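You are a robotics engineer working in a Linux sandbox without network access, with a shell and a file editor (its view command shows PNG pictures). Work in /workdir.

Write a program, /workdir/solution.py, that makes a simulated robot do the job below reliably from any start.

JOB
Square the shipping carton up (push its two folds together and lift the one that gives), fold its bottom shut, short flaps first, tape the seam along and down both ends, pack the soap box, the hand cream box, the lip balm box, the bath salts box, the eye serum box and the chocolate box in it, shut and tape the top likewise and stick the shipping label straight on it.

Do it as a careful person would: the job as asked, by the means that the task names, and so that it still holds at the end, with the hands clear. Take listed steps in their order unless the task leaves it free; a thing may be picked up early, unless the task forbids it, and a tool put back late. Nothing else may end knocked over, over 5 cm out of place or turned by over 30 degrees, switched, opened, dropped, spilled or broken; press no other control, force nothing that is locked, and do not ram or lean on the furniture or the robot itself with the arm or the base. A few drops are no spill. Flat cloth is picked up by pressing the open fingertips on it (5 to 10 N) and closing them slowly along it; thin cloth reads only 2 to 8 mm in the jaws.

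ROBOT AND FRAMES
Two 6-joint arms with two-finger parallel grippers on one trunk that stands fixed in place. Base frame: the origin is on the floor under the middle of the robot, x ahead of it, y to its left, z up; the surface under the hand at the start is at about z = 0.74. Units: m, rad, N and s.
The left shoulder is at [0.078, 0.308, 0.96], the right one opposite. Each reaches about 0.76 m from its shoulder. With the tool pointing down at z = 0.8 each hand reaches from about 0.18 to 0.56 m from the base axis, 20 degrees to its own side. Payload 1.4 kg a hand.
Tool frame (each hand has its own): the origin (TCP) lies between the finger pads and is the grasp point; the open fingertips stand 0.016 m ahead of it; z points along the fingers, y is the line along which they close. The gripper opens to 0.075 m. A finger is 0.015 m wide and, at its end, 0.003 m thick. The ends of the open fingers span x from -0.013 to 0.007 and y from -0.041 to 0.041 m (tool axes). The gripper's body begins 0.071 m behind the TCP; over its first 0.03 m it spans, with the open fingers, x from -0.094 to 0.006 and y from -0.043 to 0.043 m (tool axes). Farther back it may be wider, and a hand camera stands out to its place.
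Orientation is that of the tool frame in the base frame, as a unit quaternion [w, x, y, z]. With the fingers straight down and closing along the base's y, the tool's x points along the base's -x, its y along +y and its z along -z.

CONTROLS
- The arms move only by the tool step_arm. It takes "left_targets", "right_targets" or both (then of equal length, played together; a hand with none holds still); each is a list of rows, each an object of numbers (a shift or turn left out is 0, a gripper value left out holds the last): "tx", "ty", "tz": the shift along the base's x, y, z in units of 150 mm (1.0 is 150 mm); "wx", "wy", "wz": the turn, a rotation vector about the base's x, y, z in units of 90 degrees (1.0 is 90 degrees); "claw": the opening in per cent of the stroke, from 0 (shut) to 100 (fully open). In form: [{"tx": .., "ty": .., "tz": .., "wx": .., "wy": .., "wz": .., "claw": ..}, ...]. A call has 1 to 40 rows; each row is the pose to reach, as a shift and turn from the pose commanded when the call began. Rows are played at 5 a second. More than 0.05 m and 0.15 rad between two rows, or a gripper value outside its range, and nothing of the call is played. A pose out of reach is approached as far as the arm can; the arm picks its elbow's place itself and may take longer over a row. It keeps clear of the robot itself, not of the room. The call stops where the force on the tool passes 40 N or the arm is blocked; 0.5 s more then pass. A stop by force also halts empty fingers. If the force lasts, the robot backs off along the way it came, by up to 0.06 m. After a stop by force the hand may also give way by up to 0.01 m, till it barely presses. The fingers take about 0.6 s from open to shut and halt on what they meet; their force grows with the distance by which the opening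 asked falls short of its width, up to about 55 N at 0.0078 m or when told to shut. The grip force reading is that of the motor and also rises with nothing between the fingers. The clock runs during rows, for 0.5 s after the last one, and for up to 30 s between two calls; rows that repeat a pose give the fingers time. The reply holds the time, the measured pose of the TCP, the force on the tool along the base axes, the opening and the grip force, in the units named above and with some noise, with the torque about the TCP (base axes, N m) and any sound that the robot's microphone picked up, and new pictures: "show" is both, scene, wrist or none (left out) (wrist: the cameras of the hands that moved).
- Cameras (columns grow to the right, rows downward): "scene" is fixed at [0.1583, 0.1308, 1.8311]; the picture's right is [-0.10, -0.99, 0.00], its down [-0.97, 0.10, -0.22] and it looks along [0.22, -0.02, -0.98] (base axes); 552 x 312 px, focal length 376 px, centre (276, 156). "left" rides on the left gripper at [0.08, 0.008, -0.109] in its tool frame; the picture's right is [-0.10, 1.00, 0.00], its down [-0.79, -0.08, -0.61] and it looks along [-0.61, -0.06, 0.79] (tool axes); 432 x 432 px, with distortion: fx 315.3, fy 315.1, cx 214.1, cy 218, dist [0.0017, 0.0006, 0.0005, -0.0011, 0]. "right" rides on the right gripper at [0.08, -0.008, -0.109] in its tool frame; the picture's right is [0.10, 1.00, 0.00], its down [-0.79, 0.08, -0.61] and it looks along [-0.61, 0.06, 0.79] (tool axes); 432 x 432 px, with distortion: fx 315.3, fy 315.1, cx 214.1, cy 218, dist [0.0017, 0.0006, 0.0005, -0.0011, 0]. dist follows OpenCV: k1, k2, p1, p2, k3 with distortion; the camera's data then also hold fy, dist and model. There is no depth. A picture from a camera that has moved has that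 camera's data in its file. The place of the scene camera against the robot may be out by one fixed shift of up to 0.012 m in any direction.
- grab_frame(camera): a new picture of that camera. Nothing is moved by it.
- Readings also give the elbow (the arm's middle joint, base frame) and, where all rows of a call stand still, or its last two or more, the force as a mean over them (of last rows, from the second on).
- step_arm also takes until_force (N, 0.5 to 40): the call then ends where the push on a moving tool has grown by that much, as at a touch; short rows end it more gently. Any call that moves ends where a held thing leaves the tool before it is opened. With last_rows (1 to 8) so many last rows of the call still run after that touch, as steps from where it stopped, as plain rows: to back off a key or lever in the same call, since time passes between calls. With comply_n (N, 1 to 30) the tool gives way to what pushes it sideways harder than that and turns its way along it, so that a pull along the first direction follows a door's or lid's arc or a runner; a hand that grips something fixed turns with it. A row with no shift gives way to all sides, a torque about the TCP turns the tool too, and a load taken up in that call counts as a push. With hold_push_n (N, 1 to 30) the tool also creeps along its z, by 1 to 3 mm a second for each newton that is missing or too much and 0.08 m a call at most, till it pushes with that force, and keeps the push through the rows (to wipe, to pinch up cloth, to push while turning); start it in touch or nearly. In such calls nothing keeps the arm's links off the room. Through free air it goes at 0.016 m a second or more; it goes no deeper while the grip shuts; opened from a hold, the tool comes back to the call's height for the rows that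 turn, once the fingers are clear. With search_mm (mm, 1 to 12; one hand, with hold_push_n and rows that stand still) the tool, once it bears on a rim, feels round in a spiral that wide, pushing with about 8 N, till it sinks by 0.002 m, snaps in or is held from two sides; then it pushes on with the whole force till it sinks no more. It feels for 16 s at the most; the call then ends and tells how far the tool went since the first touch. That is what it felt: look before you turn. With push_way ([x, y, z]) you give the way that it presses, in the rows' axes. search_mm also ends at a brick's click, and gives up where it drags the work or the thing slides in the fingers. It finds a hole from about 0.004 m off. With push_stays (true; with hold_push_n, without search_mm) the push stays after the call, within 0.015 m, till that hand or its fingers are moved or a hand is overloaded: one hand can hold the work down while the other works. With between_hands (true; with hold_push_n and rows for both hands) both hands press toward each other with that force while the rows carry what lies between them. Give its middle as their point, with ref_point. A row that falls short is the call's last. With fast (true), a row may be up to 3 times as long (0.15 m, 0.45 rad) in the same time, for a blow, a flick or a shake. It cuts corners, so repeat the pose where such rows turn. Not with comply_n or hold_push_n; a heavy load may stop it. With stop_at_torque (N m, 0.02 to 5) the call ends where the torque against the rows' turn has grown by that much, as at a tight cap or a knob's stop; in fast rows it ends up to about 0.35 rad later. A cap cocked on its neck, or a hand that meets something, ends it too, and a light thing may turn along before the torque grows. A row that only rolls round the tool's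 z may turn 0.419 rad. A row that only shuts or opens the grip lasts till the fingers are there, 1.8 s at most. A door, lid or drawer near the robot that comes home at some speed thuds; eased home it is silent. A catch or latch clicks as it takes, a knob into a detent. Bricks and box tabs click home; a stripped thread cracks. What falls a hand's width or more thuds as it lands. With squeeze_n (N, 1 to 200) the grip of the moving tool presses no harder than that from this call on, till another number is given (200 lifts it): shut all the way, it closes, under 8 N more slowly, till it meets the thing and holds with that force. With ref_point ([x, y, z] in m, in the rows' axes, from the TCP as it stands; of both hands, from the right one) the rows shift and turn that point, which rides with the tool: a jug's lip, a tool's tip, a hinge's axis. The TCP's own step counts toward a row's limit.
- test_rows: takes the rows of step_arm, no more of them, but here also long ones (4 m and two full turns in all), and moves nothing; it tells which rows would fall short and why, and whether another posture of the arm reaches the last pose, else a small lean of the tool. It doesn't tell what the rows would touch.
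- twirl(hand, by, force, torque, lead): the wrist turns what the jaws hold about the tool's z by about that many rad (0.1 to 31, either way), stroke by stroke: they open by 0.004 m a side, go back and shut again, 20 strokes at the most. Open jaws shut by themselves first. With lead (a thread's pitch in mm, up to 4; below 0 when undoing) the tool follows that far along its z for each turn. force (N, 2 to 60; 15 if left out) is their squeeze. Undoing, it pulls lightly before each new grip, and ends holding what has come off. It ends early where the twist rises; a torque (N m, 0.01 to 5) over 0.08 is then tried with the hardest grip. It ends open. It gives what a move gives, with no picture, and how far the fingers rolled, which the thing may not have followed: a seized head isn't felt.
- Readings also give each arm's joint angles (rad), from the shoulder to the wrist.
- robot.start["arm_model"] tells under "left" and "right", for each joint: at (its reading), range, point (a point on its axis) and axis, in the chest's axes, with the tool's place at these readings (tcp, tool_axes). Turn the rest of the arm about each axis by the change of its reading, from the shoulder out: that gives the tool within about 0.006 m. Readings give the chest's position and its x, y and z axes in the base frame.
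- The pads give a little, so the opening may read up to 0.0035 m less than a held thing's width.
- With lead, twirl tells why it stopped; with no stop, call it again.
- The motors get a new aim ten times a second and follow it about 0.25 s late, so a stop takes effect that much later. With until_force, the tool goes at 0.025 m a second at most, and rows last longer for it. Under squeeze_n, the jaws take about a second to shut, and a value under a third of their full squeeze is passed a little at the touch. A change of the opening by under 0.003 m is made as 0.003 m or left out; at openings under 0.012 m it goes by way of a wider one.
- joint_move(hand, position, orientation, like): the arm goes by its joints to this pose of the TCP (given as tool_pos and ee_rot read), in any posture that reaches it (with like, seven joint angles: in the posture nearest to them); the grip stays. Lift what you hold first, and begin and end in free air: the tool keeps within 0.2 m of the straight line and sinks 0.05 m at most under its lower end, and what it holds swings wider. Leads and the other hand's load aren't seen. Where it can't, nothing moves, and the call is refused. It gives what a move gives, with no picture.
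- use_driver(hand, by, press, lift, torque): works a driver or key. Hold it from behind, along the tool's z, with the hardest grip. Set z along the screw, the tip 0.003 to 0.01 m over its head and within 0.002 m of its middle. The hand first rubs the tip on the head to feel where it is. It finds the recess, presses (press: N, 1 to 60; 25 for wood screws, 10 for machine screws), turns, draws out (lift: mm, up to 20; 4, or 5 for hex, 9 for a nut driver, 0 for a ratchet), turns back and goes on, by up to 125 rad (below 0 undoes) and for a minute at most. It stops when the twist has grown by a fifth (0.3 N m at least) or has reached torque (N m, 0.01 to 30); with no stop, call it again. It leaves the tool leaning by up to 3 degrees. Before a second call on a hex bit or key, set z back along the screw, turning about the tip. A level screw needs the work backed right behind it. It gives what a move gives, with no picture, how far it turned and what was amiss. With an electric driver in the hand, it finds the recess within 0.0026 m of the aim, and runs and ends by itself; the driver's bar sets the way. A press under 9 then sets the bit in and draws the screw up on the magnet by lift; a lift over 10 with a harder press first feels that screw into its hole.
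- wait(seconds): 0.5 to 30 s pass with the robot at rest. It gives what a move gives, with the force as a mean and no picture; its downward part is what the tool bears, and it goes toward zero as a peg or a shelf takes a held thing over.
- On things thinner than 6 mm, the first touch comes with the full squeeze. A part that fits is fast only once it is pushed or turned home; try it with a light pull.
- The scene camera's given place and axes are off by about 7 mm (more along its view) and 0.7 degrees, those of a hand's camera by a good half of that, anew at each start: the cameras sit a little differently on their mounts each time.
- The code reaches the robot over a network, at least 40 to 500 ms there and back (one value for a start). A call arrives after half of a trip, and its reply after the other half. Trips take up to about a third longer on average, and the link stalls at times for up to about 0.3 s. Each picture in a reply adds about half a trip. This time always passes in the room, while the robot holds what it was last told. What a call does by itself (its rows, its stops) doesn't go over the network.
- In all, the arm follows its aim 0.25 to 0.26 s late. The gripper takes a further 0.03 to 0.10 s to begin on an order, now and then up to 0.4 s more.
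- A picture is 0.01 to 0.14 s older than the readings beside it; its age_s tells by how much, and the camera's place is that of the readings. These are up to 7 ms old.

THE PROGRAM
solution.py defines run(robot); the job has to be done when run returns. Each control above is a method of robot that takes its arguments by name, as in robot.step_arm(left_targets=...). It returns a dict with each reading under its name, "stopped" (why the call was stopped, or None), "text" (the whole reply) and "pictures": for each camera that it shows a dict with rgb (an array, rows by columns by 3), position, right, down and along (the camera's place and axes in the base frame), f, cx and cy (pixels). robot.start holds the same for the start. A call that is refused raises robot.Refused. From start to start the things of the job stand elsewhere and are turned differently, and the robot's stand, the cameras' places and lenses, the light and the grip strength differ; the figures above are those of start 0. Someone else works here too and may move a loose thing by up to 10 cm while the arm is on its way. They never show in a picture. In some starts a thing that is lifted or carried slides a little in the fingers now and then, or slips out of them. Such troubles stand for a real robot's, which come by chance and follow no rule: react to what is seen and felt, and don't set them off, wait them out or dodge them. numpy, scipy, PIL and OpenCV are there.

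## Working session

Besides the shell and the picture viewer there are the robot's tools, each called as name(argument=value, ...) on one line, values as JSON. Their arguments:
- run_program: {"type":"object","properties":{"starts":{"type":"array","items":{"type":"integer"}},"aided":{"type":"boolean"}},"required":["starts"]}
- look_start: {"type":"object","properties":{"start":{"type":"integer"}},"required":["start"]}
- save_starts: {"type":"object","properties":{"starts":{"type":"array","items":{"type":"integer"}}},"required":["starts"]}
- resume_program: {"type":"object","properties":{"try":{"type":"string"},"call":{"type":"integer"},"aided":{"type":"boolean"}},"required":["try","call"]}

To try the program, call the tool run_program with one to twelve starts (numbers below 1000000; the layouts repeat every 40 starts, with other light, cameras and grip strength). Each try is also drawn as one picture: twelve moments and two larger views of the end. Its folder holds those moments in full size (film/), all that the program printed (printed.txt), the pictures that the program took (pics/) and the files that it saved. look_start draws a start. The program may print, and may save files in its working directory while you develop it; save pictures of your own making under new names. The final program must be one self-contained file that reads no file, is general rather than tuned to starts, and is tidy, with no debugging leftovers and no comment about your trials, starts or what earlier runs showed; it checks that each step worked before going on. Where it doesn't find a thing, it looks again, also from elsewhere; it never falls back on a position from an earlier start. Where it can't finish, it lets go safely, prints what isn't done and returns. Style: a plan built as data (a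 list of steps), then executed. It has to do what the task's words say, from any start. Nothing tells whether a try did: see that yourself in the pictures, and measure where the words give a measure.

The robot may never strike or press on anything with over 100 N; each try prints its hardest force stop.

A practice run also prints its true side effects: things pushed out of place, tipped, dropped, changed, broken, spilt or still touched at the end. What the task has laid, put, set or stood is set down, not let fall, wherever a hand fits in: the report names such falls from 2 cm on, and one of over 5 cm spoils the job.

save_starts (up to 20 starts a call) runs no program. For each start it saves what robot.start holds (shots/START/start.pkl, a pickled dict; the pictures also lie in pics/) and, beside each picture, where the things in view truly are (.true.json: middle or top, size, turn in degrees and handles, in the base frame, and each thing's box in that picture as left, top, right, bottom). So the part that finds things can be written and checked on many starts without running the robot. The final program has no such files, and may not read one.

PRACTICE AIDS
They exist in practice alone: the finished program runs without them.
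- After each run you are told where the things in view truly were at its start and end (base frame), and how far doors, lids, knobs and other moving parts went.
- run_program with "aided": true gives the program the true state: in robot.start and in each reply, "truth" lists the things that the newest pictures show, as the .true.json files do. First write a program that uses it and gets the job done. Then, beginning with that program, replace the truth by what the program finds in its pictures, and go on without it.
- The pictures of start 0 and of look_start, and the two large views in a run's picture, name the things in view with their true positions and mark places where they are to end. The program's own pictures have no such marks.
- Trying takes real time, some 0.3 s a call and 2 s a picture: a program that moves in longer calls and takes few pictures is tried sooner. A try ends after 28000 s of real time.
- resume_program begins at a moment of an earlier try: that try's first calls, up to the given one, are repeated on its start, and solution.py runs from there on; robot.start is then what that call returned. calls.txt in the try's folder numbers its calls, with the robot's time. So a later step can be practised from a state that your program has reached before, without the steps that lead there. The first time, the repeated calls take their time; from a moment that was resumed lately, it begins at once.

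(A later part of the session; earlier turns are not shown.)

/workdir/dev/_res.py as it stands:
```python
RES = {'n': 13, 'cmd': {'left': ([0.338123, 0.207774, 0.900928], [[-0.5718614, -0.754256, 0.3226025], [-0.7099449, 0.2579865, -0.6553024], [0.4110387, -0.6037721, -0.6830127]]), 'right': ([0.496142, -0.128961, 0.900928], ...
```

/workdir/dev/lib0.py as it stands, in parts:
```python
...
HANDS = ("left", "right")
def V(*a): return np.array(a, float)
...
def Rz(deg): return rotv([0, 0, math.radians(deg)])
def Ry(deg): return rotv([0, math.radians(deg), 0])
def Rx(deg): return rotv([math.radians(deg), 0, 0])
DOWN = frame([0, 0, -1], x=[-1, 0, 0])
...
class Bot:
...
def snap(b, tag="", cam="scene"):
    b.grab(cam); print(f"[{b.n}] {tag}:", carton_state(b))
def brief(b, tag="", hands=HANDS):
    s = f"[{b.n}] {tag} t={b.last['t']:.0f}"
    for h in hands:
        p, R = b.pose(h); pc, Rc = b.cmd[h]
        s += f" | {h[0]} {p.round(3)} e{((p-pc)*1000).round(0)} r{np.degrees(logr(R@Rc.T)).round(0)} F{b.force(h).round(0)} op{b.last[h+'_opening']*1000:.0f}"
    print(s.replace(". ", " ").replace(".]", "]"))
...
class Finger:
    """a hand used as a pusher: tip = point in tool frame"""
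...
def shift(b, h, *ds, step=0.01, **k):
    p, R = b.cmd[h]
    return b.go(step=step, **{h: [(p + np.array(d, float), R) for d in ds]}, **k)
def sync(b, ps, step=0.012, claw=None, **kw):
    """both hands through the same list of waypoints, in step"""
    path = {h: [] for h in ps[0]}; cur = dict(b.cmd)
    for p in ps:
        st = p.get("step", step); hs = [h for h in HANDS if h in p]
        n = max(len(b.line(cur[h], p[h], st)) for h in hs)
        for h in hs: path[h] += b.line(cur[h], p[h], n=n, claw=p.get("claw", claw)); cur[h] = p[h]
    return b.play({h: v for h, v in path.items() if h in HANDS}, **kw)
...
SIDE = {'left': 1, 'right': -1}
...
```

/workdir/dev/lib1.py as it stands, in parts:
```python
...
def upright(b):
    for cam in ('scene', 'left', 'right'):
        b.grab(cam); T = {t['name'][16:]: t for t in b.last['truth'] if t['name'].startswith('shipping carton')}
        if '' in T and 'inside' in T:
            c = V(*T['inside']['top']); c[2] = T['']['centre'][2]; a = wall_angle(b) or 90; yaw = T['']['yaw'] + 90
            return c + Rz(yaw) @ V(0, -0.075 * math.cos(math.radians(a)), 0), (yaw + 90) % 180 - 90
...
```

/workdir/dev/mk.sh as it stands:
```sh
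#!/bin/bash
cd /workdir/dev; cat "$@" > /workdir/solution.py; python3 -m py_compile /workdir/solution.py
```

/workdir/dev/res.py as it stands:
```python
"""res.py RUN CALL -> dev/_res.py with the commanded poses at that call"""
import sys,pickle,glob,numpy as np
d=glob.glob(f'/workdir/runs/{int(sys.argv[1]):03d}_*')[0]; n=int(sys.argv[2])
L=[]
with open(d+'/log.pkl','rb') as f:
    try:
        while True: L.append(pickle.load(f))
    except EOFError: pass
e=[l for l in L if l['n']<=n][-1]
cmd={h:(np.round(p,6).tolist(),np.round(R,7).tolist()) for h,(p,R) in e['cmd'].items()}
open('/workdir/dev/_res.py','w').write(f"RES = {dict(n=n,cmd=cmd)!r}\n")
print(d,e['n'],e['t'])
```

View /workdir/pics/m.png

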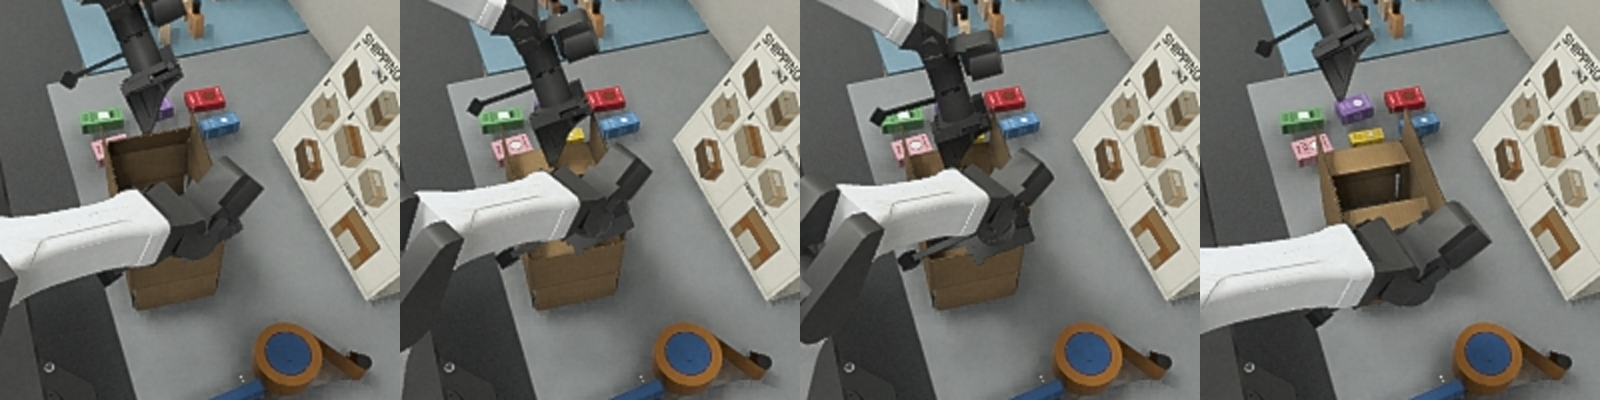

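```bash
cd /workdir/dev; cat >> lib1.py <<'E'
def longs(b, c, yaw, zh, look, angles=((0, 25), (45, 65), (85, 100)), r=0.06):
    Y = Rz(yaw); F = {h: Finger(b, h, DOWN) for h in HANDS}
    def pose(ph, f, out=0, up=0):
        a = math.radians(ph); d = {}; apart = np.interp(ph, [0, 45, 90], [0.004, 0.008, 0.03])
        for h in HANDS:
            s = SIDE[h]; n = V(s * math.cos(a), 0, math.sin(a))
            tip = V(c[0], c[1], zh + up) + Y @ (V(s * (0.075 - r * math.sin(a)), s * apart, r * math.cos(a)) + n * (0.008 + out))
            R = Ry(-np.interp(ph, [0, 90], [-3, 10])) @ Rx(-42) if s > 0 else Ry(-np.interp(ph, [0, 90], [50, 35])) @ Rx(35)
            d[h] = F[h](tip, -f * Y @ n, R=Y @ R @ DOWN)
        return d
    sync(b, [dict(pose(0, 0, 0.025, 0.06), step=0.03), pose(0, 0, 0.02), pose(0, 0)], claw=0); look('at')
    for aa in angles: sync(b, [pose(a, 6) for a in aa]); look(aa)
    sync(b, [pose(a, 0) for a in (80, 60, 40, 20)] + [pose(10, 0, 0.02, 0.04)], step=0.02); look('off')
E
cat > e17.py <<'E'
def run(robot):
    b = Bot(robot)
    def look(tag): brief(b, tag); snap(b)
    c, yaw = upright(b); print(c, yaw)
    shift(b, 'left', (0, 0, 0.06), step=0.03); shift(b, 'right', (0, 0, 0.06), step=0.03)
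    longs(b, c, yaw, 0.914, look)
E
python3 res.py 36 23; ./mk.sh _res.py lib0.py lib1.py e17.py
```

```text
/workdir/runs/036_start13 22 38.8
```

resume_program(try="036_start13", call=23, aided=true)

```text
start 13: the program ran to its end; ended at 52 s after 13 calls; force stops 0; side effects: order box front bottom is still touched; picture: runs/037_start13/film.png
truly, at the start (base frame, m): shipping carton middle [0.485, 0.11, 0.742], turned -90.0 degrees; soap box middle [0.39, 0.31, 0.754], turned -86.0 degrees; shipping carton inside top [0.443, 0.11, 0.818], turned -90.0 degrees; hand cream box middle [0.39, 0.405, 0.755], turned -95.0 degrees; lip balm box middle [0.512, 0.31, 0.752], turned -93.0 degrees; bath salts box middle [0.512, 0.405, 0.756], turned -84.0 degrees; eye serum box middle [0.634, 0.31, 0.756], turned -88.0 degrees; chocolate box middle [0.634, 0.405, 0.751], turned -94.0 degrees; shipping label middle [0.47, -0.41, 0.815], turned -90.0 degrees; shipping carton back bottom flap middle [0.399, -0.04, 0.751], turned to 0.0 degrees (shut 90.0, open 0.0); shipping carton front bottom flap middle [0.399, 0.11, 0.742], turned to 0.0 degrees (shut 90.0, open 0.0); shipping carton left bottom flap middle [0.403, 0.145, 0.748], turned to 0.0 degrees (shut 90.0, open 0.0); shipping carton back wall middle [0.485, -0.04, 0.751], turned to 178.0 degrees (shut 90.0, open 0.0); shipping carton left wall middle [0.485, 0.145, 0.748], turned to 2.0 degrees (shut 90.0, open 0.0); shipping carton back top flap middle [0.571, -0.04, 0.751], turned to 0.0 degrees (shut 90.0, open 0.0); shipping carton front top flap middle [0.571, 0.11, 0.742], turned to 0.0 degrees (shut 90.0, open 0.0)
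truly, at the end (base frame, m): shipping carton middle [0.368, 0.055, 0.864], turned -106.0 degrees; soap box middle [0.39, 0.31, 0.754], turned -86.0 degrees; shipping carton inside top [0.442, 0.033, 0.906], turned -106.0 degrees; hand cream box middle [0.39, 0.405, 0.755], turned -95.0 degrees; lip balm box middle [0.512, 0.31, 0.752], turned -93.0 degrees; bath salts box middle [0.512, 0.405, 0.756], turned -84.0 degrees; chocolate box middle [0.634, 0.405, 0.751], turned -94.0 degrees; shipping label middle [0.47, -0.41, 0.815], turned -90.0 degrees; shipping carton front bottom flap middle [0.366, 0.055, 0.95], turned to -3.4 degrees (shut 90.0, open 0.0); shipping carton back bottom flap middle [0.52, 0.015, 0.95], turned to -5.0 degrees (shut 90.0, open 0.0); shipping carton right bottom flap middle [0.42, -0.036, 0.918], turned to 75.2 degrees (shut 90.0, open 0.0); shipping carton left bottom flap middle [0.464, 0.107, 0.919], turned to 73.9 degrees (shut 90.0, open 0.0); shipping carton back wall middle [0.517, 0.016, 0.864], turned to 88.4 degrees (shut 90.0, open 0.0); shipping carton right wall middle [0.411, -0.072, 0.864], turned to 91.6 degrees (shut 90.0, open 0.0); shipping carton left wall middle [0.474, 0.143, 0.864], turned to 91.6 degrees (shut 90.0, open 0.0); shipping carton front top flap middle [0.369, 0.054, 0.778], turned to 1.1 degrees (shut 90.0, open 0.0)
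truly, parts that move: shipping carton back bottom flap turns from 90 (shut) to 0 (open) degrees: 0 at the start, -8 to 0 on the way, -5 at the end; shipping carton front bottom flap turns from 90 (shut) to 0 (open) degrees: 0 at the start, -3.4 to 0.1 on the way, -3.4 at the end; shipping carton left bottom flap turns from 90 (shut) to 0 (open) degrees: 0 at the start, 0 to 140.1 on the way, 73.9 at the end; shipping carton back wall turns from 90 (shut) to 0 (open) degrees: 178 at the start, 81.7 to 178 on the way, 88.4 at the end; shipping carton left wall turns from 90 (shut) to 0 (open) degrees: 2 at the start, 2 to 98.3 on the way, 91.6 at the end; shipping carton back top flap turns from 90 (shut) to 0 (open) degrees: 0 at the start, 0 to 0.8 on the way, 0.8 at the end; shipping carton front top flap turns from 90 (shut) to 0 (open) degrees: 0 at the start, 0 to 1.2 on the way, 1.1 at the end; shipping carton right wall turns from 90 (shut) to 0 (open) degrees: 98.3 at the start, 87.5 to 98.3 on the way, 91.6 at the end
[0.44193835 0.03682357 0.864     ] -3.0
  bias IK left [0.551 0.046 1.046] [0.26 1.09 0.24 1.68 0.85 0.28] -0.92
  bias IK left [0.546 0.046 0.986] [0.26 1.18 0.24 1.59 0.85 0.28] -0.62
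  bias IK left [0.526 0.047 0.986] [0.27 1.16 0.24 1.6  0.85 0.29] -0.44
  IK! left row 3/15 e=-0.1424 p=[0.499 0.116 1.049] q=[0.15 0.99 0.24 1.68 0.83 0.11]
  [27] NOTE ['left hand out of reach, approached as far as the arm can: row 4 (row 4: joint 4 at its end (1 is at the should']
[27] at t=43 | l [0.495 0.13  1.045] e[0 0 0] r[0 0 0] F[ 0  0 -1] op0 | r [ 0.357 -0.038  1.045] e[0 0 0] r[0 0 0] F[ 0 -0 -1] op0
[28] : C[0.366, 0.042, 0.864] yaw -93.0 tilt 90 Bb=-1.2 Bw=90.9 Fb=0.1 Lb=74.2 Lw=89.1 Rb=75.3 Rt=-1.3 Rw=89.1
  bias IK left [0.526 0.047 0.986] [0.27 1.16 0.24 1.6  0.85 0.29] -0.44
  bias IK left [0.5   0.051 0.984] [0.28 1.13 0.24 1.56 0.86 0.3 ] -0.08
  IK! left row 0/12 e=-0.0434 p=[0.495 0.12  1.039] q=[0.14 0.92 0.4  1.58 0.82 0.1 ]
  [29] NOTE ['left hand out of reach, approached as far as the arm can: row 2 (row 2: joint 4 at its end (1 is at the should']
[29] (0, 25) t=44 | l [0.494 0.119 1.044] e[0 0 0] r[0 0 0] F[ 1  0 -0] op0 | r [ 0.36  -0.025  1.04 ] e[0 0 0] r[0 0 0] F[1 0 2] op0
[30] : C[0.366, 0.042, 0.864] yaw -93.0 tilt 90 Bb=-1.2 Bw=90.9 Fb=0.1 Lb=74.2 Lw=89.1 Rb=75.3 Rw=89.1
[31] (45, 65) t=47 | l [0.46  0.066 0.966] e[11 -6 33] r[-4 -5 -0] F[ 2  1 10] op0 | r [ 0.411 -0.001  0.938] e[ 7  8 13] r[ 2 -2 -0] F[-1 -1  1] op0
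[32] : C[0.365, 0.042, 0.864] yaw -93.0 tilt 90 Bb=-0.1 Bw=92.5 Fb=-2.8 Ft=1.2 Lb=74 Lw=87.5 Rb=89.6 Rt=-1.3 Rw=87.5
[33] (85, 100) t=49 | l [0.477 0.069 0.953] e[ 20 -19  55] r[ -6 -10  -3] F[-2 -1 12] op0 | r [ 0.404 -0.01   0.898] e[14 10 16] r[ 2 -4 -0] F[1 2 3] op0
[34] : C[0.365, 0.04, 0.864] yaw -93.0 tilt 90 Bb=-8 Bw=91.9 Fb=-2.3 Ft=1.2 Lb=74 Lw=88.1 Rb=121.7 Rt=-1.3 Rw=88.1
  bias IK left [0.505 0.05  0.985] [0.28 1.14 0.24 1.57 0.86 0.3 ] -0.15
  bias IK left [0.535 0.048 1.03 ] [0.27 1.1  0.24 1.64 0.85 0.28] -0.66
  IK! left row 8/13 e=-0.0013 p=[0.495 0.051 0.981] q=[0.28 1.03 0.45 1.44 0.87 0.3 ]
  [35] NOTE ['left hand out of reach, approached as far as the arm can: row 10 (row 10: joint 4 at its end (1 is at the shou']
[35] off t=52 | l [0.498 0.049 0.995] e[0 0 0] r[0 0 0] F[-5  1  1] op0 | r [0.378 0.025 0.981] e[0 0 0] r[0 0 0] F[3 0 1] op0
[36] : C[0.368, 0.055, 0.864] yaw -106.0 tilt 90 Bb=-5 Bw=88.6 Fb=-3.4 Lb=73.9 Lw=91.4 Rb=75.2 Rw=91.4
```

```bash
cd /workdir; ls dev; cat dev/lib0.py
```

```text
_res.py
aik.py
e1.py
e10.py
e11.py
e12.py
e13.py
e14.py
e15.py
e16.py
e17.py
e2.py
e3.py
e4.py
e5.py
e6.py
e7.py
e8.py
e9.py
last.sh
lib0.py
lib1.py
mk.sh
mont.py
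pe.py
r2.py
r3.py
reach.py
res.py
t0.py
import math, time
import numpy as np
import cv2
from scipy.spatial.transform import Rotation as Rot

MODEL = {'arm_model': {'left': {'at': [-0.09041, 0.15795, 0.0, 1.75493, 1.22819, 1.58371, -0.09669], 'range': [[-2.58309, 3.01942], [-1.53589, 2.05949], [0.0, 0.0], [0.03491, 3.05433], [-1.53589, 1.53589], [0.03491, 3.10669], [-2.05949, 2.05949]], 'point': [[0.06, 0.3, -0.0409], [0.0799, 0.3018, 0.0], [0.0799, 0.3018, 0.0], [0.1213, 0.3055, 0.2607], [0.3712, 0.3282, 0.2351], [0.4105, 0.3318, 0.1611], [0.3712, 0.3287, 0.1258]], 'axis': [[0.0, 0.0, -1.0], [-0.0902, 0.9959, 0.0], [0.0, 0.0, 0.0], [-0.0902, 0.9959, 0.0], [-0.0902, 0.9959, 0.0], [0.9959, 0.0902, 0.0005], [0.0006, -0.013, 0.9999]], 'slides': [False, False, False, False, False, False, False], 'tcp': [0.3271, 0.3306, -0.0052], 'tool_axes': [[-1.0, 0.0064, 0.0007], [0.0064, 0.9999, 0.013], [-0.0006, 0.013, -0.9999]]}, 'right': {'at': [0.78976, 0.33807, 0.0, 1.52751, 1.27479, 1.57272, 0.78697], 'range': [[-2.58309, 3.01942], [-1.53589, 2.05949], [0.0, 0.0], [0.03491, 3.05433], [-1.53589, 1.53589], [0.03491, 3.10669], [-2.05949, 2.05949]], 'point': [[0.06, -0.3, -0.0409], [0.0741, -0.2858, 0.0], [0.0741, -0.2858, 0.0], [0.1357, -0.2236, 0.2491], [0.313, -0.0447, 0.2353], [0.3409, -0.0166, 0.1613], [0.3132, -0.0447, 0.126]], 'axis': [[0.0, 0.0, 1.0], [-0.7102, 0.704, 0.0], [0.0, 0.0, 0.0], [-0.7102, 0.704, 0.0], [-0.7102, 0.704, 0.0], [-0.704, -0.7102, -0.0012], [0.0022, -0.0005, -1.0]], 'slides': [False, False, False, False, False, False, False], 'tcp': [0.2695, -0.0449, -0.0051], 'tool_axes': [[-1.0, -0.0028, -0.0022], [-0.0028, 1.0, -0.0005], [0.0022, -0.0005, -1.0]]}}, 'chest position': [-0.0, 0.0, 0.9602]}
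KP = np.array([80, 80, 80, 10, 10, 10.0])
HANDS = ("left", "right")
def V(*a): return np.array(a, float)
def unit(v):
    v = np.asarray(v, float); return v / (np.linalg.norm(v) + 1e-12)
def rotv(v): return Rot.from_rotvec(np.asarray(v, float)).as_matrix()
def logr(R): return Rot.from_matrix(R).as_rotvec()
def quat_to_R(q): return Rot.from_quat([q[1], q[2], q[3], q[0]]).as_matrix()
def R_to_quat(R):
    x, y, z, w = Rot.from_matrix(R).as_quat(); return [float(w), float(x), float(y), float(z)]
def frame(z, x=None, y=None):
    z = unit(z)
    if x is not None:
        x = unit(np.asarray(x, float) - z * np.dot(x, z)); y = np.cross(z, x)
    else:
        y = unit(np.asarray(y, float) - z * np.dot(y, z)); x = np.cross(y, z)
    return np.stack([x, y, z], 1)
def Rz(deg): return rotv([0, 0, math.radians(deg)])
def Ry(deg): return rotv([0, math.radians(deg), 0])
def Rx(deg): return rotv([math.radians(deg), 0, 0])
DOWN = frame([0, 0, -1], x=[-1, 0, 0])

def rodr(a, t):
    K = np.array([[0, -a[2], a[1]], [a[2], 0, -a[0]], [-a[1], a[0], 0]])
    return np.eye(3) + math.sin(t) * K + (1 - math.cos(t)) * K @ K

L1, L2, OFF, L3, LZ, LX, R0, ZS = 0.264, 0.2523, -0.240, 0.074, 0.1664, 0.044, 0.02, 0.9602
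LIM = np.array([[-2.583, 3.019], [-1.536, 2.059], [0.035, 3.054], [-1.536, 1.536], [0.035, 3.107], [-2.059, 2.059]])
def aik(h, p, R):
    """joint angles and margin (rad; negative = out of range or reach)"""
    sg = 1 if h == 'right' else -1
    W = p - LZ * R[:, 2] - LX * R[:, 0] - V(0.06, -0.3 * sg, ZS)
    az = math.atan2(W[1], W[0]); er = V(math.cos(az), math.sin(az), 0); et = V(-er[1], er[0], 0)
    z = R[:, 2]; b = math.asin(max(-1, min(1, z @ et))); phi = math.atan2(z @ er, -z[2])
    if phi < -2: phi += 2 * math.pi
    x0 = -(math.cos(phi) * er + math.sin(phi) * V(0, 0, 1)); c = math.atan2(R[:, 0] @ np.cross(z, x0), R[:, 0] @ x0)
    r = math.hypot(W[0], W[1]) - R0 - L3 * math.sin(phi); hh = W[2] + L3 * math.cos(phi)
    d = math.hypot(r, hh); ce = (d * d - L1 * L1 - L2 * L2) / (2 * L1 * L2)
    e = math.acos(max(-1, min(1, ce)))
    q2 = math.atan2(r, hh) - math.atan2(L2 * math.sin(e), L1 + L2 * math.cos(e)); q3 = e - OFF
    q = V(az * sg, q2, q3, math.pi - phi - q2 - q3, math.pi / 2 - sg * b, sg * c)
    m = min(np.minimum(q - LIM[:, 0], LIM[:, 1] - q).min(), (L1 + L2 - 0.003 - d) * 10)
    return q, m
class Kin:
    IDX = [0, 1, 3, 4, 5, 6]
    def __init__(s, start, hand):
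        m = start["arm_model"][hand]
        c = np.array(start["chest position"]); 
        s.at = np.array(m["at"])[s.IDX]; s.lim = np.array(m["range"])[s.IDX]
        s.pt = np.array(m["point"])[s.IDX] + c
        s.ax = np.array([unit(a) for a in np.array(m["axis"])[s.IDX]])
        s.p0 = np.array(m["tcp"]) + c
        s.R0 = Rot.from_matrix(np.array(m["tool_axes"]).T).as_matrix()
    def fk(s, q, full=False):
        R = np.eye(3); t = np.zeros(3); P = []; A = []
        for i in range(6):
            P.append(R @ s.pt[i] + t); A.append(R @ s.ax[i])
            r = rodr(s.ax[i], q[i] - s.at[i])
            t = t + R @ (s.pt[i] - r @ s.pt[i]); R = R @ r
        p = R @ s.p0 + t
        if full: return p, R @ s.R0, np.array(P), np.array(A)
        return p, R @ s.R0
    def jac(s, q):
        p, R, P, A = s.fk(q, True)
        return np.vstack([np.cross(A, p - P).T, A.T])
    def ik(s, p, R, q0, n=60):
        q = np.array(q0, float)
        for _ in range(n):
            pp, RR, P, A = s.fk(q, True)
            e = np.r_[p - pp, 0.2 * logr(R @ RR.T)]
            if e @ e < 1e-9: break
            J = np.vstack([np.cross(A, pp - P).T, 0.2 * A.T])
            dq = J.T @ np.linalg.solve(J @ J.T + 1e-4 * np.eye(6), e)
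            dq *= min(1, 0.5 / (np.abs(dq).max() + 1e-9))
            q = np.clip(q + dq, s.lim[:, 0], s.lim[:, 1])
        return q, float(np.linalg.norm(e))
    def margin(s, q): return float(np.minimum(q - s.lim[:, 0], s.lim[:, 1] - q).min())

class Bot:
    def __init__(s, robot):
        s.r = robot; s.last = robot.start; s.n = 0
        s.kin = {h: Kin(robot.start if "arm_model" in robot.start else MODEL, h) for h in HANDS}
        s.cmd = {h: s.pose(h) for h in HANDS}
        if "RES" in globals():
            s.n = RES["n"]; s.cmd = {h: (np.array(p), Rot.from_matrix(R).as_matrix()) for h, (p, R) in RES["cmd"].items()}
    def pose(s, h): return np.array(s.last[h + "_tool_pos"]), quat_to_R(s.last[h + "_ee_rot"])
    def q(s, h): return np.array(s.last[h + "_joint angles"])[Kin.IDX]
    def force(s, h): return np.array(s.last[h + "_contact_force"])
    def take(s, rep):
        s.n += 1
        s.last = {**s.last, **rep}; return rep
    def log(s):
        import pickle
        with open("log.pkl", "ab") as f:
            pickle.dump(dict(n=s.n, cmd=dict(s.cmd), **{k: v for k, v in s.last.items() if k != "pictures"}), f)
    def bias(s, h, p, R, F, at=None, M=(0, 0, 0)):
        """pose to command so that the tool stands at p, R while it exerts F at the point 'at'"""
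        k = s.kin[h]; q, m = aik(h, np.array(p, float), R)
        if m < 0: print('  bias IK', h, np.round(p, 3), q.round(2), round(m, 2))
        F = np.array(F, float); M = np.array(M, float) + (np.cross(np.array(at) - p, F) if at is not None else 0)
        p0, R0_ = k.fk(q); p1, R1 = k.fk(q + k.jac(q).T @ np.r_[F, M] / KP)
        return np.array(p) + p1 - p0, R1 @ R0_.T @ R
    def play(s, paths, **kw):
        """paths: hand -> list of (p, R, claw)"""
        n = max(len(p) for p in paths.values())
        if s.kin:
            for h, path in paths.items():
                q = s.q(h)
                for j, (p, R, c) in enumerate(path):
                    q, e = aik(h, p, R)
                    if e < 0:
                        print(f"  IK! {h} row {j}/{len(path)} e={e:.4f} p={p.round(3)} q={q.round(2)}"); break
        for i in range(0, n, 40):
            a = {}
            for h, path in paths.items():
                path = (path + [path[-1]] * (n - len(path)))[i:i + 40]
                p0, R0 = s.cmd[h]; rows = []
                for p, R, c in path:
                    t = (p - p0) / 0.15; w = logr(R @ R0.T) / (math.pi / 2)
                    row = dict(zip(("tx", "ty", "tz", "wx", "wy", "wz"), map(float, np.r_[t, w])))
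                    if c is not None: row["claw"] = float(c)
                    rows.append(row)
                a[h + "_targets"] = rows
            rep = s.take(s.r.step_arm(**a, **kw))
            for h, path in paths.items():
                pp = (path + [path[-1]] * (n - len(path)))[i:i + 40][-1]
                s.cmd[h] = (pp[0], pp[1])
            extra = [l for l in rep["text"].split("\n") if not l.startswith(("t:", "left_", "right_", "left joints", "right joints", "chest", "truth", "stops so far"))]
            if extra: print(f"  [{s.n}] NOTE", [e[:110] for e in extra])
            if rep["stopped"] or any("short" in l or "reach" in l for l in extra):
                for h in paths: s.cmd[h] = s.pose(h)
                break
        s.log()
        return rep
    def line(s, a, b, step=0.03, rstep=0.12, claw=None, n=None):
        (p0, R0), (p1, R1) = a, b
        w = logr(R1 @ R0.T)
        n = n or max(1, math.ceil(np.linalg.norm(p1 - p0) / step), math.ceil(np.linalg.norm(w) / rstep))
        return [(p0 + (p1 - p0) * k / n, rotv(w * k / n) @ R0, claw) for k in range(1, n + 1)]
    def go(s, step=0.03, claw=None, kw={}, **tg):
        paths = {}
        for h, way in tg.items():
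            if isinstance(way, tuple): way = [way]
            cur = s.cmd[h]; path = []
            for p, R in way:
                b = (np.array(p, float), cur[1] if R is None else R)
                path += s.line(cur, b, step, claw=claw); cur = b
            paths[h] = path
        return s.play(paths, **kw)
    def grab(s, cam):
        rep = s.take(s.r.grab_frame(camera=cam)); return rep["pictures"][cam]
    def show(s, tag="", hands=HANDS):
        for h in hands:
            p, R = s.pose(h); pc, Rc = s.cmd[h]
            print(f"[{s.n}] {tag} t={s.last['t']:.1f} {h[0]} p={p.round(4)} err={((p-pc)*1000).round(1)} rerr={np.degrees(logr(R@Rc.T)).round(1)} F={s.force(h)} op={s.last[h+'_opening']} q={s.q(h).round(2)}")
    def truth(s, name):
        for t in s.last.get("truth", []):
            if t["name"] == name: return t
    def grip(s, h, claw, n=4, **kw):
        p, R = s.cmd[h]
        return s.play({h: [(p, R, claw)] * n}, **kw)
    def settle(s, h, p, R, n=2):
        for _ in range(n):
            pm, Rm = s.pose(h); pc, Rc = s.cmd[h]
            s.go(**{h: (pc + (p - pm), R @ Rm.T @ Rc)})
def cam_pose(hand, eye, at, up):
    """tool pose that puts the hand camera at eye looking at 'at' with picture-up 'up'"""
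    sg = 1 if hand == "right" else -1
    along = unit([-0.61, 0.06 * sg, 0.79]); down = unit([-0.79, 0.08 * sg, -0.61])
    C = frame(along, y=down)
    W = frame(np.array(at) - np.array(eye), y=-np.array(up, float))
    R = W @ C.T
    return np.array(eye) - R @ V(0.08, -0.008 * sg, -0.109), R
def carton_state(b):
    out = []; head = ""
    for t in b.last.get("truth", []):
        n = t["name"]
        if n == "shipping carton": head = f"C{t['centre']} yaw {t['yaw']} tilt {t['tilt']}"
        elif n.startswith("shipping carton") and "now" in t:
            w = n.split()[2:4]
            out.append(w[0][0].upper() + w[1][0] + f"={t['now']:g}")
    return " ".join([head] + sorted(out))
def snap(b, tag="", cam="scene"):
    b.grab(cam); print(f"[{b.n}] {tag}:", carton_state(b))
def brief(b, tag="", hands=HANDS):
    s = f"[{b.n}] {tag} t={b.last['t']:.0f}"
    for h in hands:
        p, R = b.pose(h); pc, Rc = b.cmd[h]
        s += f" | {h[0]} {p.round(3)} e{((p-pc)*1000).round(0)} r{np.degrees(logr(R@Rc.T)).round(0)} F{b.force(h).round(0)} op{b.last[h+'_opening']*1000:.0f}"
    print(s.replace(". ", " ").replace(".]", "]"))
np.set_printoptions(suppress=True, linewidth=200)
class Finger:
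    """a hand used as a pusher: tip = point in tool frame"""
    def __init__(s, b, h, R, T=(0, 0, 0.016)): s.b, s.h, s.R, s.T = b, h, R, np.array(T, float)
    def __call__(s, tip, F=(0, 0, 0), R=None):
        R = s.R if R is None else R
        return s.b.bias(s.h, np.array(tip, float) - R @ s.T, R, F, tip)
    def at(s):
        p, R = s.b.pose(s.h); return p + R @ s.T
    def go(s, *tips, F=(0, 0, 0), step=0.03, **k): return s.b.go(step=step, **{s.h: [s(t, F) for t in tips]}, **k)

def hover(F, tip, n=2):
    """bring the measured tip to 'tip' by correcting the command"""
    b = F.b
    for _ in range(n):
        e = np.array(tip) - F.at()
        if np.linalg.norm(e) < 0.0012: break
        p, R = b.cmd[F.h]; b.go(**{F.h: (p + e, R)})
def shift(b, h, *ds, step=0.01, **k):
    p, R = b.cmd[h]
    return b.go(step=step, **{h: [(p + np.array(d, float), R) for d in ds]}, **k)
def sync(b, ps, step=0.012, claw=None, **kw):
    """both hands through the same list of waypoints, in step"""
    path = {h: [] for h in ps[0]}; cur = dict(b.cmd)
    for p in ps:
        st = p.get("step", step); hs = [h for h in HANDS if h in p]
        n = max(len(b.line(cur[h], p[h], st)) for h in hs)
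        for h in hs: path[h] += b.line(cur[h], p[h], n=n, claw=p.get("claw", claw)); cur[h] = p[h]
    return b.play({h: v for h, v in path.items() if h in HANDS}, **kw)
def wall_angle(b):
    for t in b.last.get("truth", []):
        if t["name"].endswith(("left wall", "right wall")): return t["now"]
        if t["name"].endswith("back wall"): return 180 - t["now"]
def afk(h, q):
    sg = 1 if h == 'right' else -1
    az = q[0] * sg; phi = math.pi - q[1] - q[2] - q[3]; b = (math.pi / 2 - q[4]) * sg; c = q[5] * sg
    er = V(math.cos(az), math.sin(az), 0); et = V(-er[1], er[0], 0); ez = V(0, 0, 1)
    z = math.cos(b) * (math.sin(phi) * er - math.cos(phi) * ez) + math.sin(b) * et
    x0 = -(math.cos(phi) * er + math.sin(phi) * ez); x = math.cos(c) * x0 + math.sin(c) * np.cross(z, x0)
    e = q[2] + OFF
    r = R0 + L1 * math.sin(q[1]) + L2 * math.sin(q[1] + e) + L3 * math.sin(phi); hh = L1 * math.cos(q[1]) + L2 * math.cos(q[1] + e) - L3 * math.cos(phi)
    return V(0.06, -0.3 * sg, ZS) + r * er + hh * ez + LZ * z + LX * x, np.stack([x, np.cross(z, x), z], 1)
def jline(h, a, b, step=0.035, rstep=0.12, claw=None):
    qa, qb = aik(h, *a)[0], aik(h, *b)[0]
    for n in range(1, 200):
        P = [afk(h, qa + (qb - qa) * k / n) for k in range(n + 1)]
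        if all(np.linalg.norm(u[0] - v[0]) < step and np.linalg.norm(logr(u[1] @ v[1].T)) < rstep for u, v in zip(P, P[1:])): break
    return [(p, R, claw) for p, R in P[1:-1]] + [(b[0], b[1], claw)]
def jgo(b, claw=None, **tg):
    return b.play({h: jline(h, b.cmd[h], t, claw=claw) for h, t in tg.items()})
ROLLER = V(0.141, -0.05, 0); GRIP = V(-0.06, -0.018, -0.004); COM = V(0.01, 0, 0)
def gunR(U, sig=90):
    u = V(0, math.cos(math.radians(U)), math.sin(math.radians(U))); w = V(-1, 0, 0)
    return Rz(sig - 90) @ np.stack([u, np.cross(w, u), w], 1)
class Gun:
    def __init__(s, b, T, grip=GRIP): s.b, s.T, s.g = b, T, grip
    def __call__(s, at, G, ref=ROLLER, F=(0, 0, 0), wt=4.6):
        o = np.array(at) - G @ ref; p = o + G @ s.g; F = np.array(F, float); W = V(0, 0, wt)
        return s.b.bias('right', p, G @ s.T, F + W, M=np.cross(o + G @ COM - p, W) + np.cross(np.array(at) - p, F))
    def at(s, ref=ROLLER):
        p, R = s.b.pose('right'); return p + R @ s.T.T @ (ref - s.g)
def look_pose(hand, eye, at, up=(0, 0, -1), off=20):
    sg = 1 if hand == "right" else -1
    along = unit([-0.61, 0.06 * sg, 0.79]); down = unit([-0.79, 0.08 * sg, -0.61]); a = math.radians(off)
    C = frame(along * math.cos(a) - down * math.sin(a), y=down)
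    R = frame(np.array(at) - np.array(eye), y=-np.array(up, float)) @ C.T
    return np.array(eye) - R @ V(0.08, -0.008 * sg, -0.109), R
SIDE = {'left': 1, 'right': -1}
def turn(b, c0, yaw0, c1, yaw1, sense=1, p0=65, p1=-22, lean=52, roll=-80, F=6, half=0.1135, zc=0.90, look=None):
    """c0: grip middle now, c1: grip middle after the quarter turn"""
    if sense < 0: p0, p1 = p1, p0
    def pose(c, yaw, pitch, F, out=0):
        Y = Rz(yaw); d = {}
        for h in HANDS:
            s = SIDE[h]; R = Y @ Ry(-pitch) @ Rx(-s * lean) @ Rz(-s * roll) @ DOWN
            d[h] = Finger(b, h, R, (0.004, 0, 0.016))(c + Y @ V(0, s * (half + out), 0), Y @ V(0, -s * F, 0))
        return d
    up = V(0, 0, 1)
    sync(b, [pose(c0 + 0.05 * up, yaw0, p0, 0, 0.07)], step=0.03, claw=0)
    sync(b, [dict(pose(c0, yaw0, p0, 0, 0.025), step=0.025), pose(c0, yaw0, p0, 0), pose(c0, yaw0, p0, F)]); brief(b, 'held'); look and look()
    ps = []
    for k in np.linspace(0, 1, 9):
        c = c0 + (c1 - c0) * k; a = math.radians(90 * k)
        c[2] += 0.012 + (zc - 0.012 - (c0[2] + c1[2]) / 2) * math.sin(2 * a) ** 0.7 * (0 < k < 1)
        ps.append(dict(pose(c, yaw0 + (yaw1 - yaw0) * k, p0 + (p1 - p0) * k, F), step=0.02))
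    for pp in ([ps] if not look else [ps[:2], ps[2:4], ps[4:6], ps[6:8], ps[8:]]): sync(b, pp); brief(b, 'turned'); look and look()
    sync(b, [dict(pose(c1 - 0.006 * up, yaw1, p1, F), step=0.005), pose(c1 - 0.003 * up, yaw1, p1, 0), pose(c1, yaw1, p1, 0, 0.025)]); brief(b, 'down'); look and look()
```

```bash
cd /workdir; cat dev/lib1.py; cat dev/e17.py; cat dev/res.py; cat dev/mk.sh; ls; ls runs 2>/dev/null | tail -5
```

```text
def erect(b, c, yaw, goal, xo=-0.02, look=lambda *a: None):
    Y = Rz(yaw); P = lambda y, z: V(c[0], c[1], 0) + Y @ V(xo, y, z)
    L = Finger(b, 'left', Y @ Ry(-15) @ Rx(-35) @ DOWN); R = Finger(b, 'right', Y @ Ry(-20) @ Rx(6) @ DOWN)
    sync(b, [dict(left=L(P(0.128, 0.83)), right=R(P(-0.278, 0.83)), step=0.035), dict(left=L(P(0.128, 0.757)), right=R(P(-0.278, 0.757)), step=0.02), dict(left=L(P(0.128, 0.733)), right=R(P(-0.278, 0.733)), step=0.005)], claw=0)
    zl = L.at()[2]; zr = R.at()[2]
    def push(F, up, w=0):
        A, C = P(0.113, zl + up), P(-0.268, zr + 0.001); d = unit(C - A)
        return dict(left=L(A, F * d - V(0, 0, w)), right=R(C, -F * d - V(0, 0, 1)))
    sync(b, [dict(left=L(P(0.128, zl + 0.003)), right=R(P(-0.278, zr + 0.005))), push(3, 0, 2), push(21, 0, 2)])
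    sync(b, [push(21, 0.022)], step=0.006)
    def hold(m, psi, span, rise, F, pl, pr, ll, lr, roll=0, hy=None):
        d = Rz(psi) @ V(0, span, rise); u = unit(d); Z = Rz(psi if hy is None else hy)
        return dict(left=L(m + d / 2, -F * u, R=Z @ Ry(-pl) @ Rx(-ll) @ Rz(roll) @ DOWN), right=R(m - d / 2, F * u, R=Z @ Ry(-pr) @ Rx(lr) @ Rz(-roll) @ DOWN))
    m0 = P(-0.0775, 0); m1 = V(goal[0] + 0.01, goal[1], 0)
    def shape(al, be, F):
        a, e = math.radians(al), math.radians(be); k = min(1, max(0, (al + be - 35) / 100))
        A = V(0.2215 * math.cos(a) + 0.003, zl + 0.2215 * math.sin(a)); C = V(-0.149 * math.cos(e) - 0.006, zr - 0.004 + 0.149 * math.sin(e))
        m = m0 + (m1 - m0) * k + V(0, 0, (A[1] + C[1]) / 2)
        return hold(m, yaw * (1 - k), A[0] - C[0], A[1] - C[1], F, 15 - 10 * k, 20 - 15 * k, 35 + 10 * k, 6 + 39 * k)
    sync(b, [shape(11, 4, 21), shape(11, 12, 15), shape(10, 25, 11)], step=0.008)
    sync(b, [shape(15, 42, 7), shape(27, 58, 5), shape(38, 78, 5), shape(42, 93, 6), shape(42, 93, 8)], step=0.015); look('135')
    g = V(goal[0], goal[1], 0); air = lambda m, z, F, p, r, psi=0, span=0.16: hold(m + V(0, 0, z), psi, span, 0, F, p, p, 45, 45, r, psi * 0.45)
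    sync(b, [air(m1, 0.92, 8, 5, 5), air(m1, 0.955, 8, 0, 30)], step=0.02)
    sync(b, [air(g, 0.955, 8, -8, 55)], step=0.02)
    sync(b, [air(g, 0.93, 8, -12, 70), air(g, 0.905, 8, -12, 78), air(g, 0.897, 8, -2, 84, 34)], step=0.02); look('air3')
    sync(b, [air(g, 0.88, 8, -2, 84, 34)], step=0.006)
    sync(b, [air(g, 0.883, 2, 0, 80, 34, 0.18), air(g, 0.883, 0, 10, 70, 34, 0.30), air(g, 0.89, 0, 15, 55, 26, 0.35)], step=0.012); look('free')
def upright(b):
    for cam in ('scene', 'left', 'right'):
        b.grab(cam); T = {t['name'][16:]: t for t in b.last['truth'] if t['name'].startswith('shipping carton')}
        if '' in T and 'inside' in T:
            c = V(*T['inside']['top']); c[2] = T['']['centre'][2]; a = wall_angle(b) or 90; yaw = T['']['yaw'] + 90
            return c + Rz(yaw) @ V(0, -0.075 * math.cos(math.radians(a)), 0), (yaw + 90) % 180 - 90
def shorts(b, c, yaw, zh, look, angles=((0, 30), (60, 90), (115, 135)), r=0.052):
    Y = Rz(yaw); F = {h: Finger(b, h, DOWN) for h in HANDS}
    def pose(ph, f, out=0, up=0):
        a = math.radians(ph); d = {}
        for h in HANDS:
            s = SIDE[h]; n = V(0, s * math.cos(a), math.sin(a))
            tip = V(c[0], c[1], zh + up) + Y @ (V(0, s * (0.11 - r * math.sin(a)), r * math.cos(a)) + n * (0.006 + out))
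            d[h] = F[h](tip, -f * Y @ n, R=Y @ Ry(-25 + 0.08 * ph) @ Rx(-s * np.interp(ph, [0, 90, 135], [45, 35, 27])) @ DOWN)
        return d
    sync(b, [dict(pose(0, 0, 0.05), step=0.03), pose(0, 0)], claw=0)
    for aa in angles: sync(b, [pose(a, 6) for a in aa]); look(aa)
    sync(b, [pose(a, 0) for a in (110, 80, 50, 20)] + [pose(0, 0, 0.04, 0.02)], step=0.02); look('off')
def longs(b, c, yaw, zh, look, angles=((0, 25), (45, 65), (85, 100)), r=0.06):
    Y = Rz(yaw); F = {h: Finger(b, h, DOWN) for h in HANDS}
    def pose(ph, f, out=0, up=0):
        a = math.radians(ph); d = {}; apart = np.interp(ph, [0, 45, 90], [0.004, 0.008, 0.03])
        for h in HANDS:
            s = SIDE[h]; n = V(s * math.cos(a), 0, math.sin(a))
            tip = V(c[0], c[1], zh + up) + Y @ (V(s * (0.075 - r * math.sin(a)), s * apart, r * math.cos(a)) + n * (0.008 + out))
            R = Ry(-np.interp(ph, [0, 90], [-3, 10])) @ Rx(-42) if s > 0 else Ry(-np.interp(ph, [0, 90], [50, 35])) @ Rx(35)
            d[h] = F[h](tip, -f * Y @ n, R=Y @ R @ DOWN)
        return d
    sync(b, [dict(pose(0, 0, 0.025, 0.06), step=0.03), pose(0, 0, 0.02), pose(0, 0)], claw=0); look('at')
    for aa in angles: sync(b, [pose(a, 6) for a in aa]); look(aa)
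    sync(b, [pose(a, 0) for a in (80, 60, 40, 20)] + [pose(10, 0, 0.02, 0.04)], step=0.02); look('off')
def run(robot):
    b = Bot(robot)
    def look(tag): brief(b, tag); snap(b)
    c, yaw = upright(b); print(c, yaw)
    shift(b, 'left', (0, 0, 0.06), step=0.03); shift(b, 'right', (0, 0, 0.06), step=0.03)
    longs(b, c, yaw, 0.914, look)
"""res.py RUN CALL -> dev/_res.py with the commanded poses at that call"""
import sys,pickle,glob,numpy as np
d=glob.glob(f'/workdir/runs/{int(sys.argv[1]):03d}_*')[0]; n=int(sys.argv[2])
L=[]
with open(d+'/log.pkl','rb') as f:
    try:
        while True: L.append(pickle.load(f))
    except EOFError: pass
e=[l for l in L if l['n']<=n][-1]
cmd={h:(np.round(p,6).tolist(),np.round(R,7).tolist()) for h,(p,R) in e['cmd'].items()}
open('/workdir/dev/_res.py','w').write(f"RES = {dict(n=n,cmd=cmd)!r}\n")
print(d,e['n'],e['t'])
#!/bin/bash
cd /workdir/dev; cat "$@" > /workdir/solution.py; python3 -m py_compile /workdir/solution.py
__pycache__
dev
pics
runs
shots
solution.py
start0
033_start13
034_start13
035_start13
036_start13
037_start13
```

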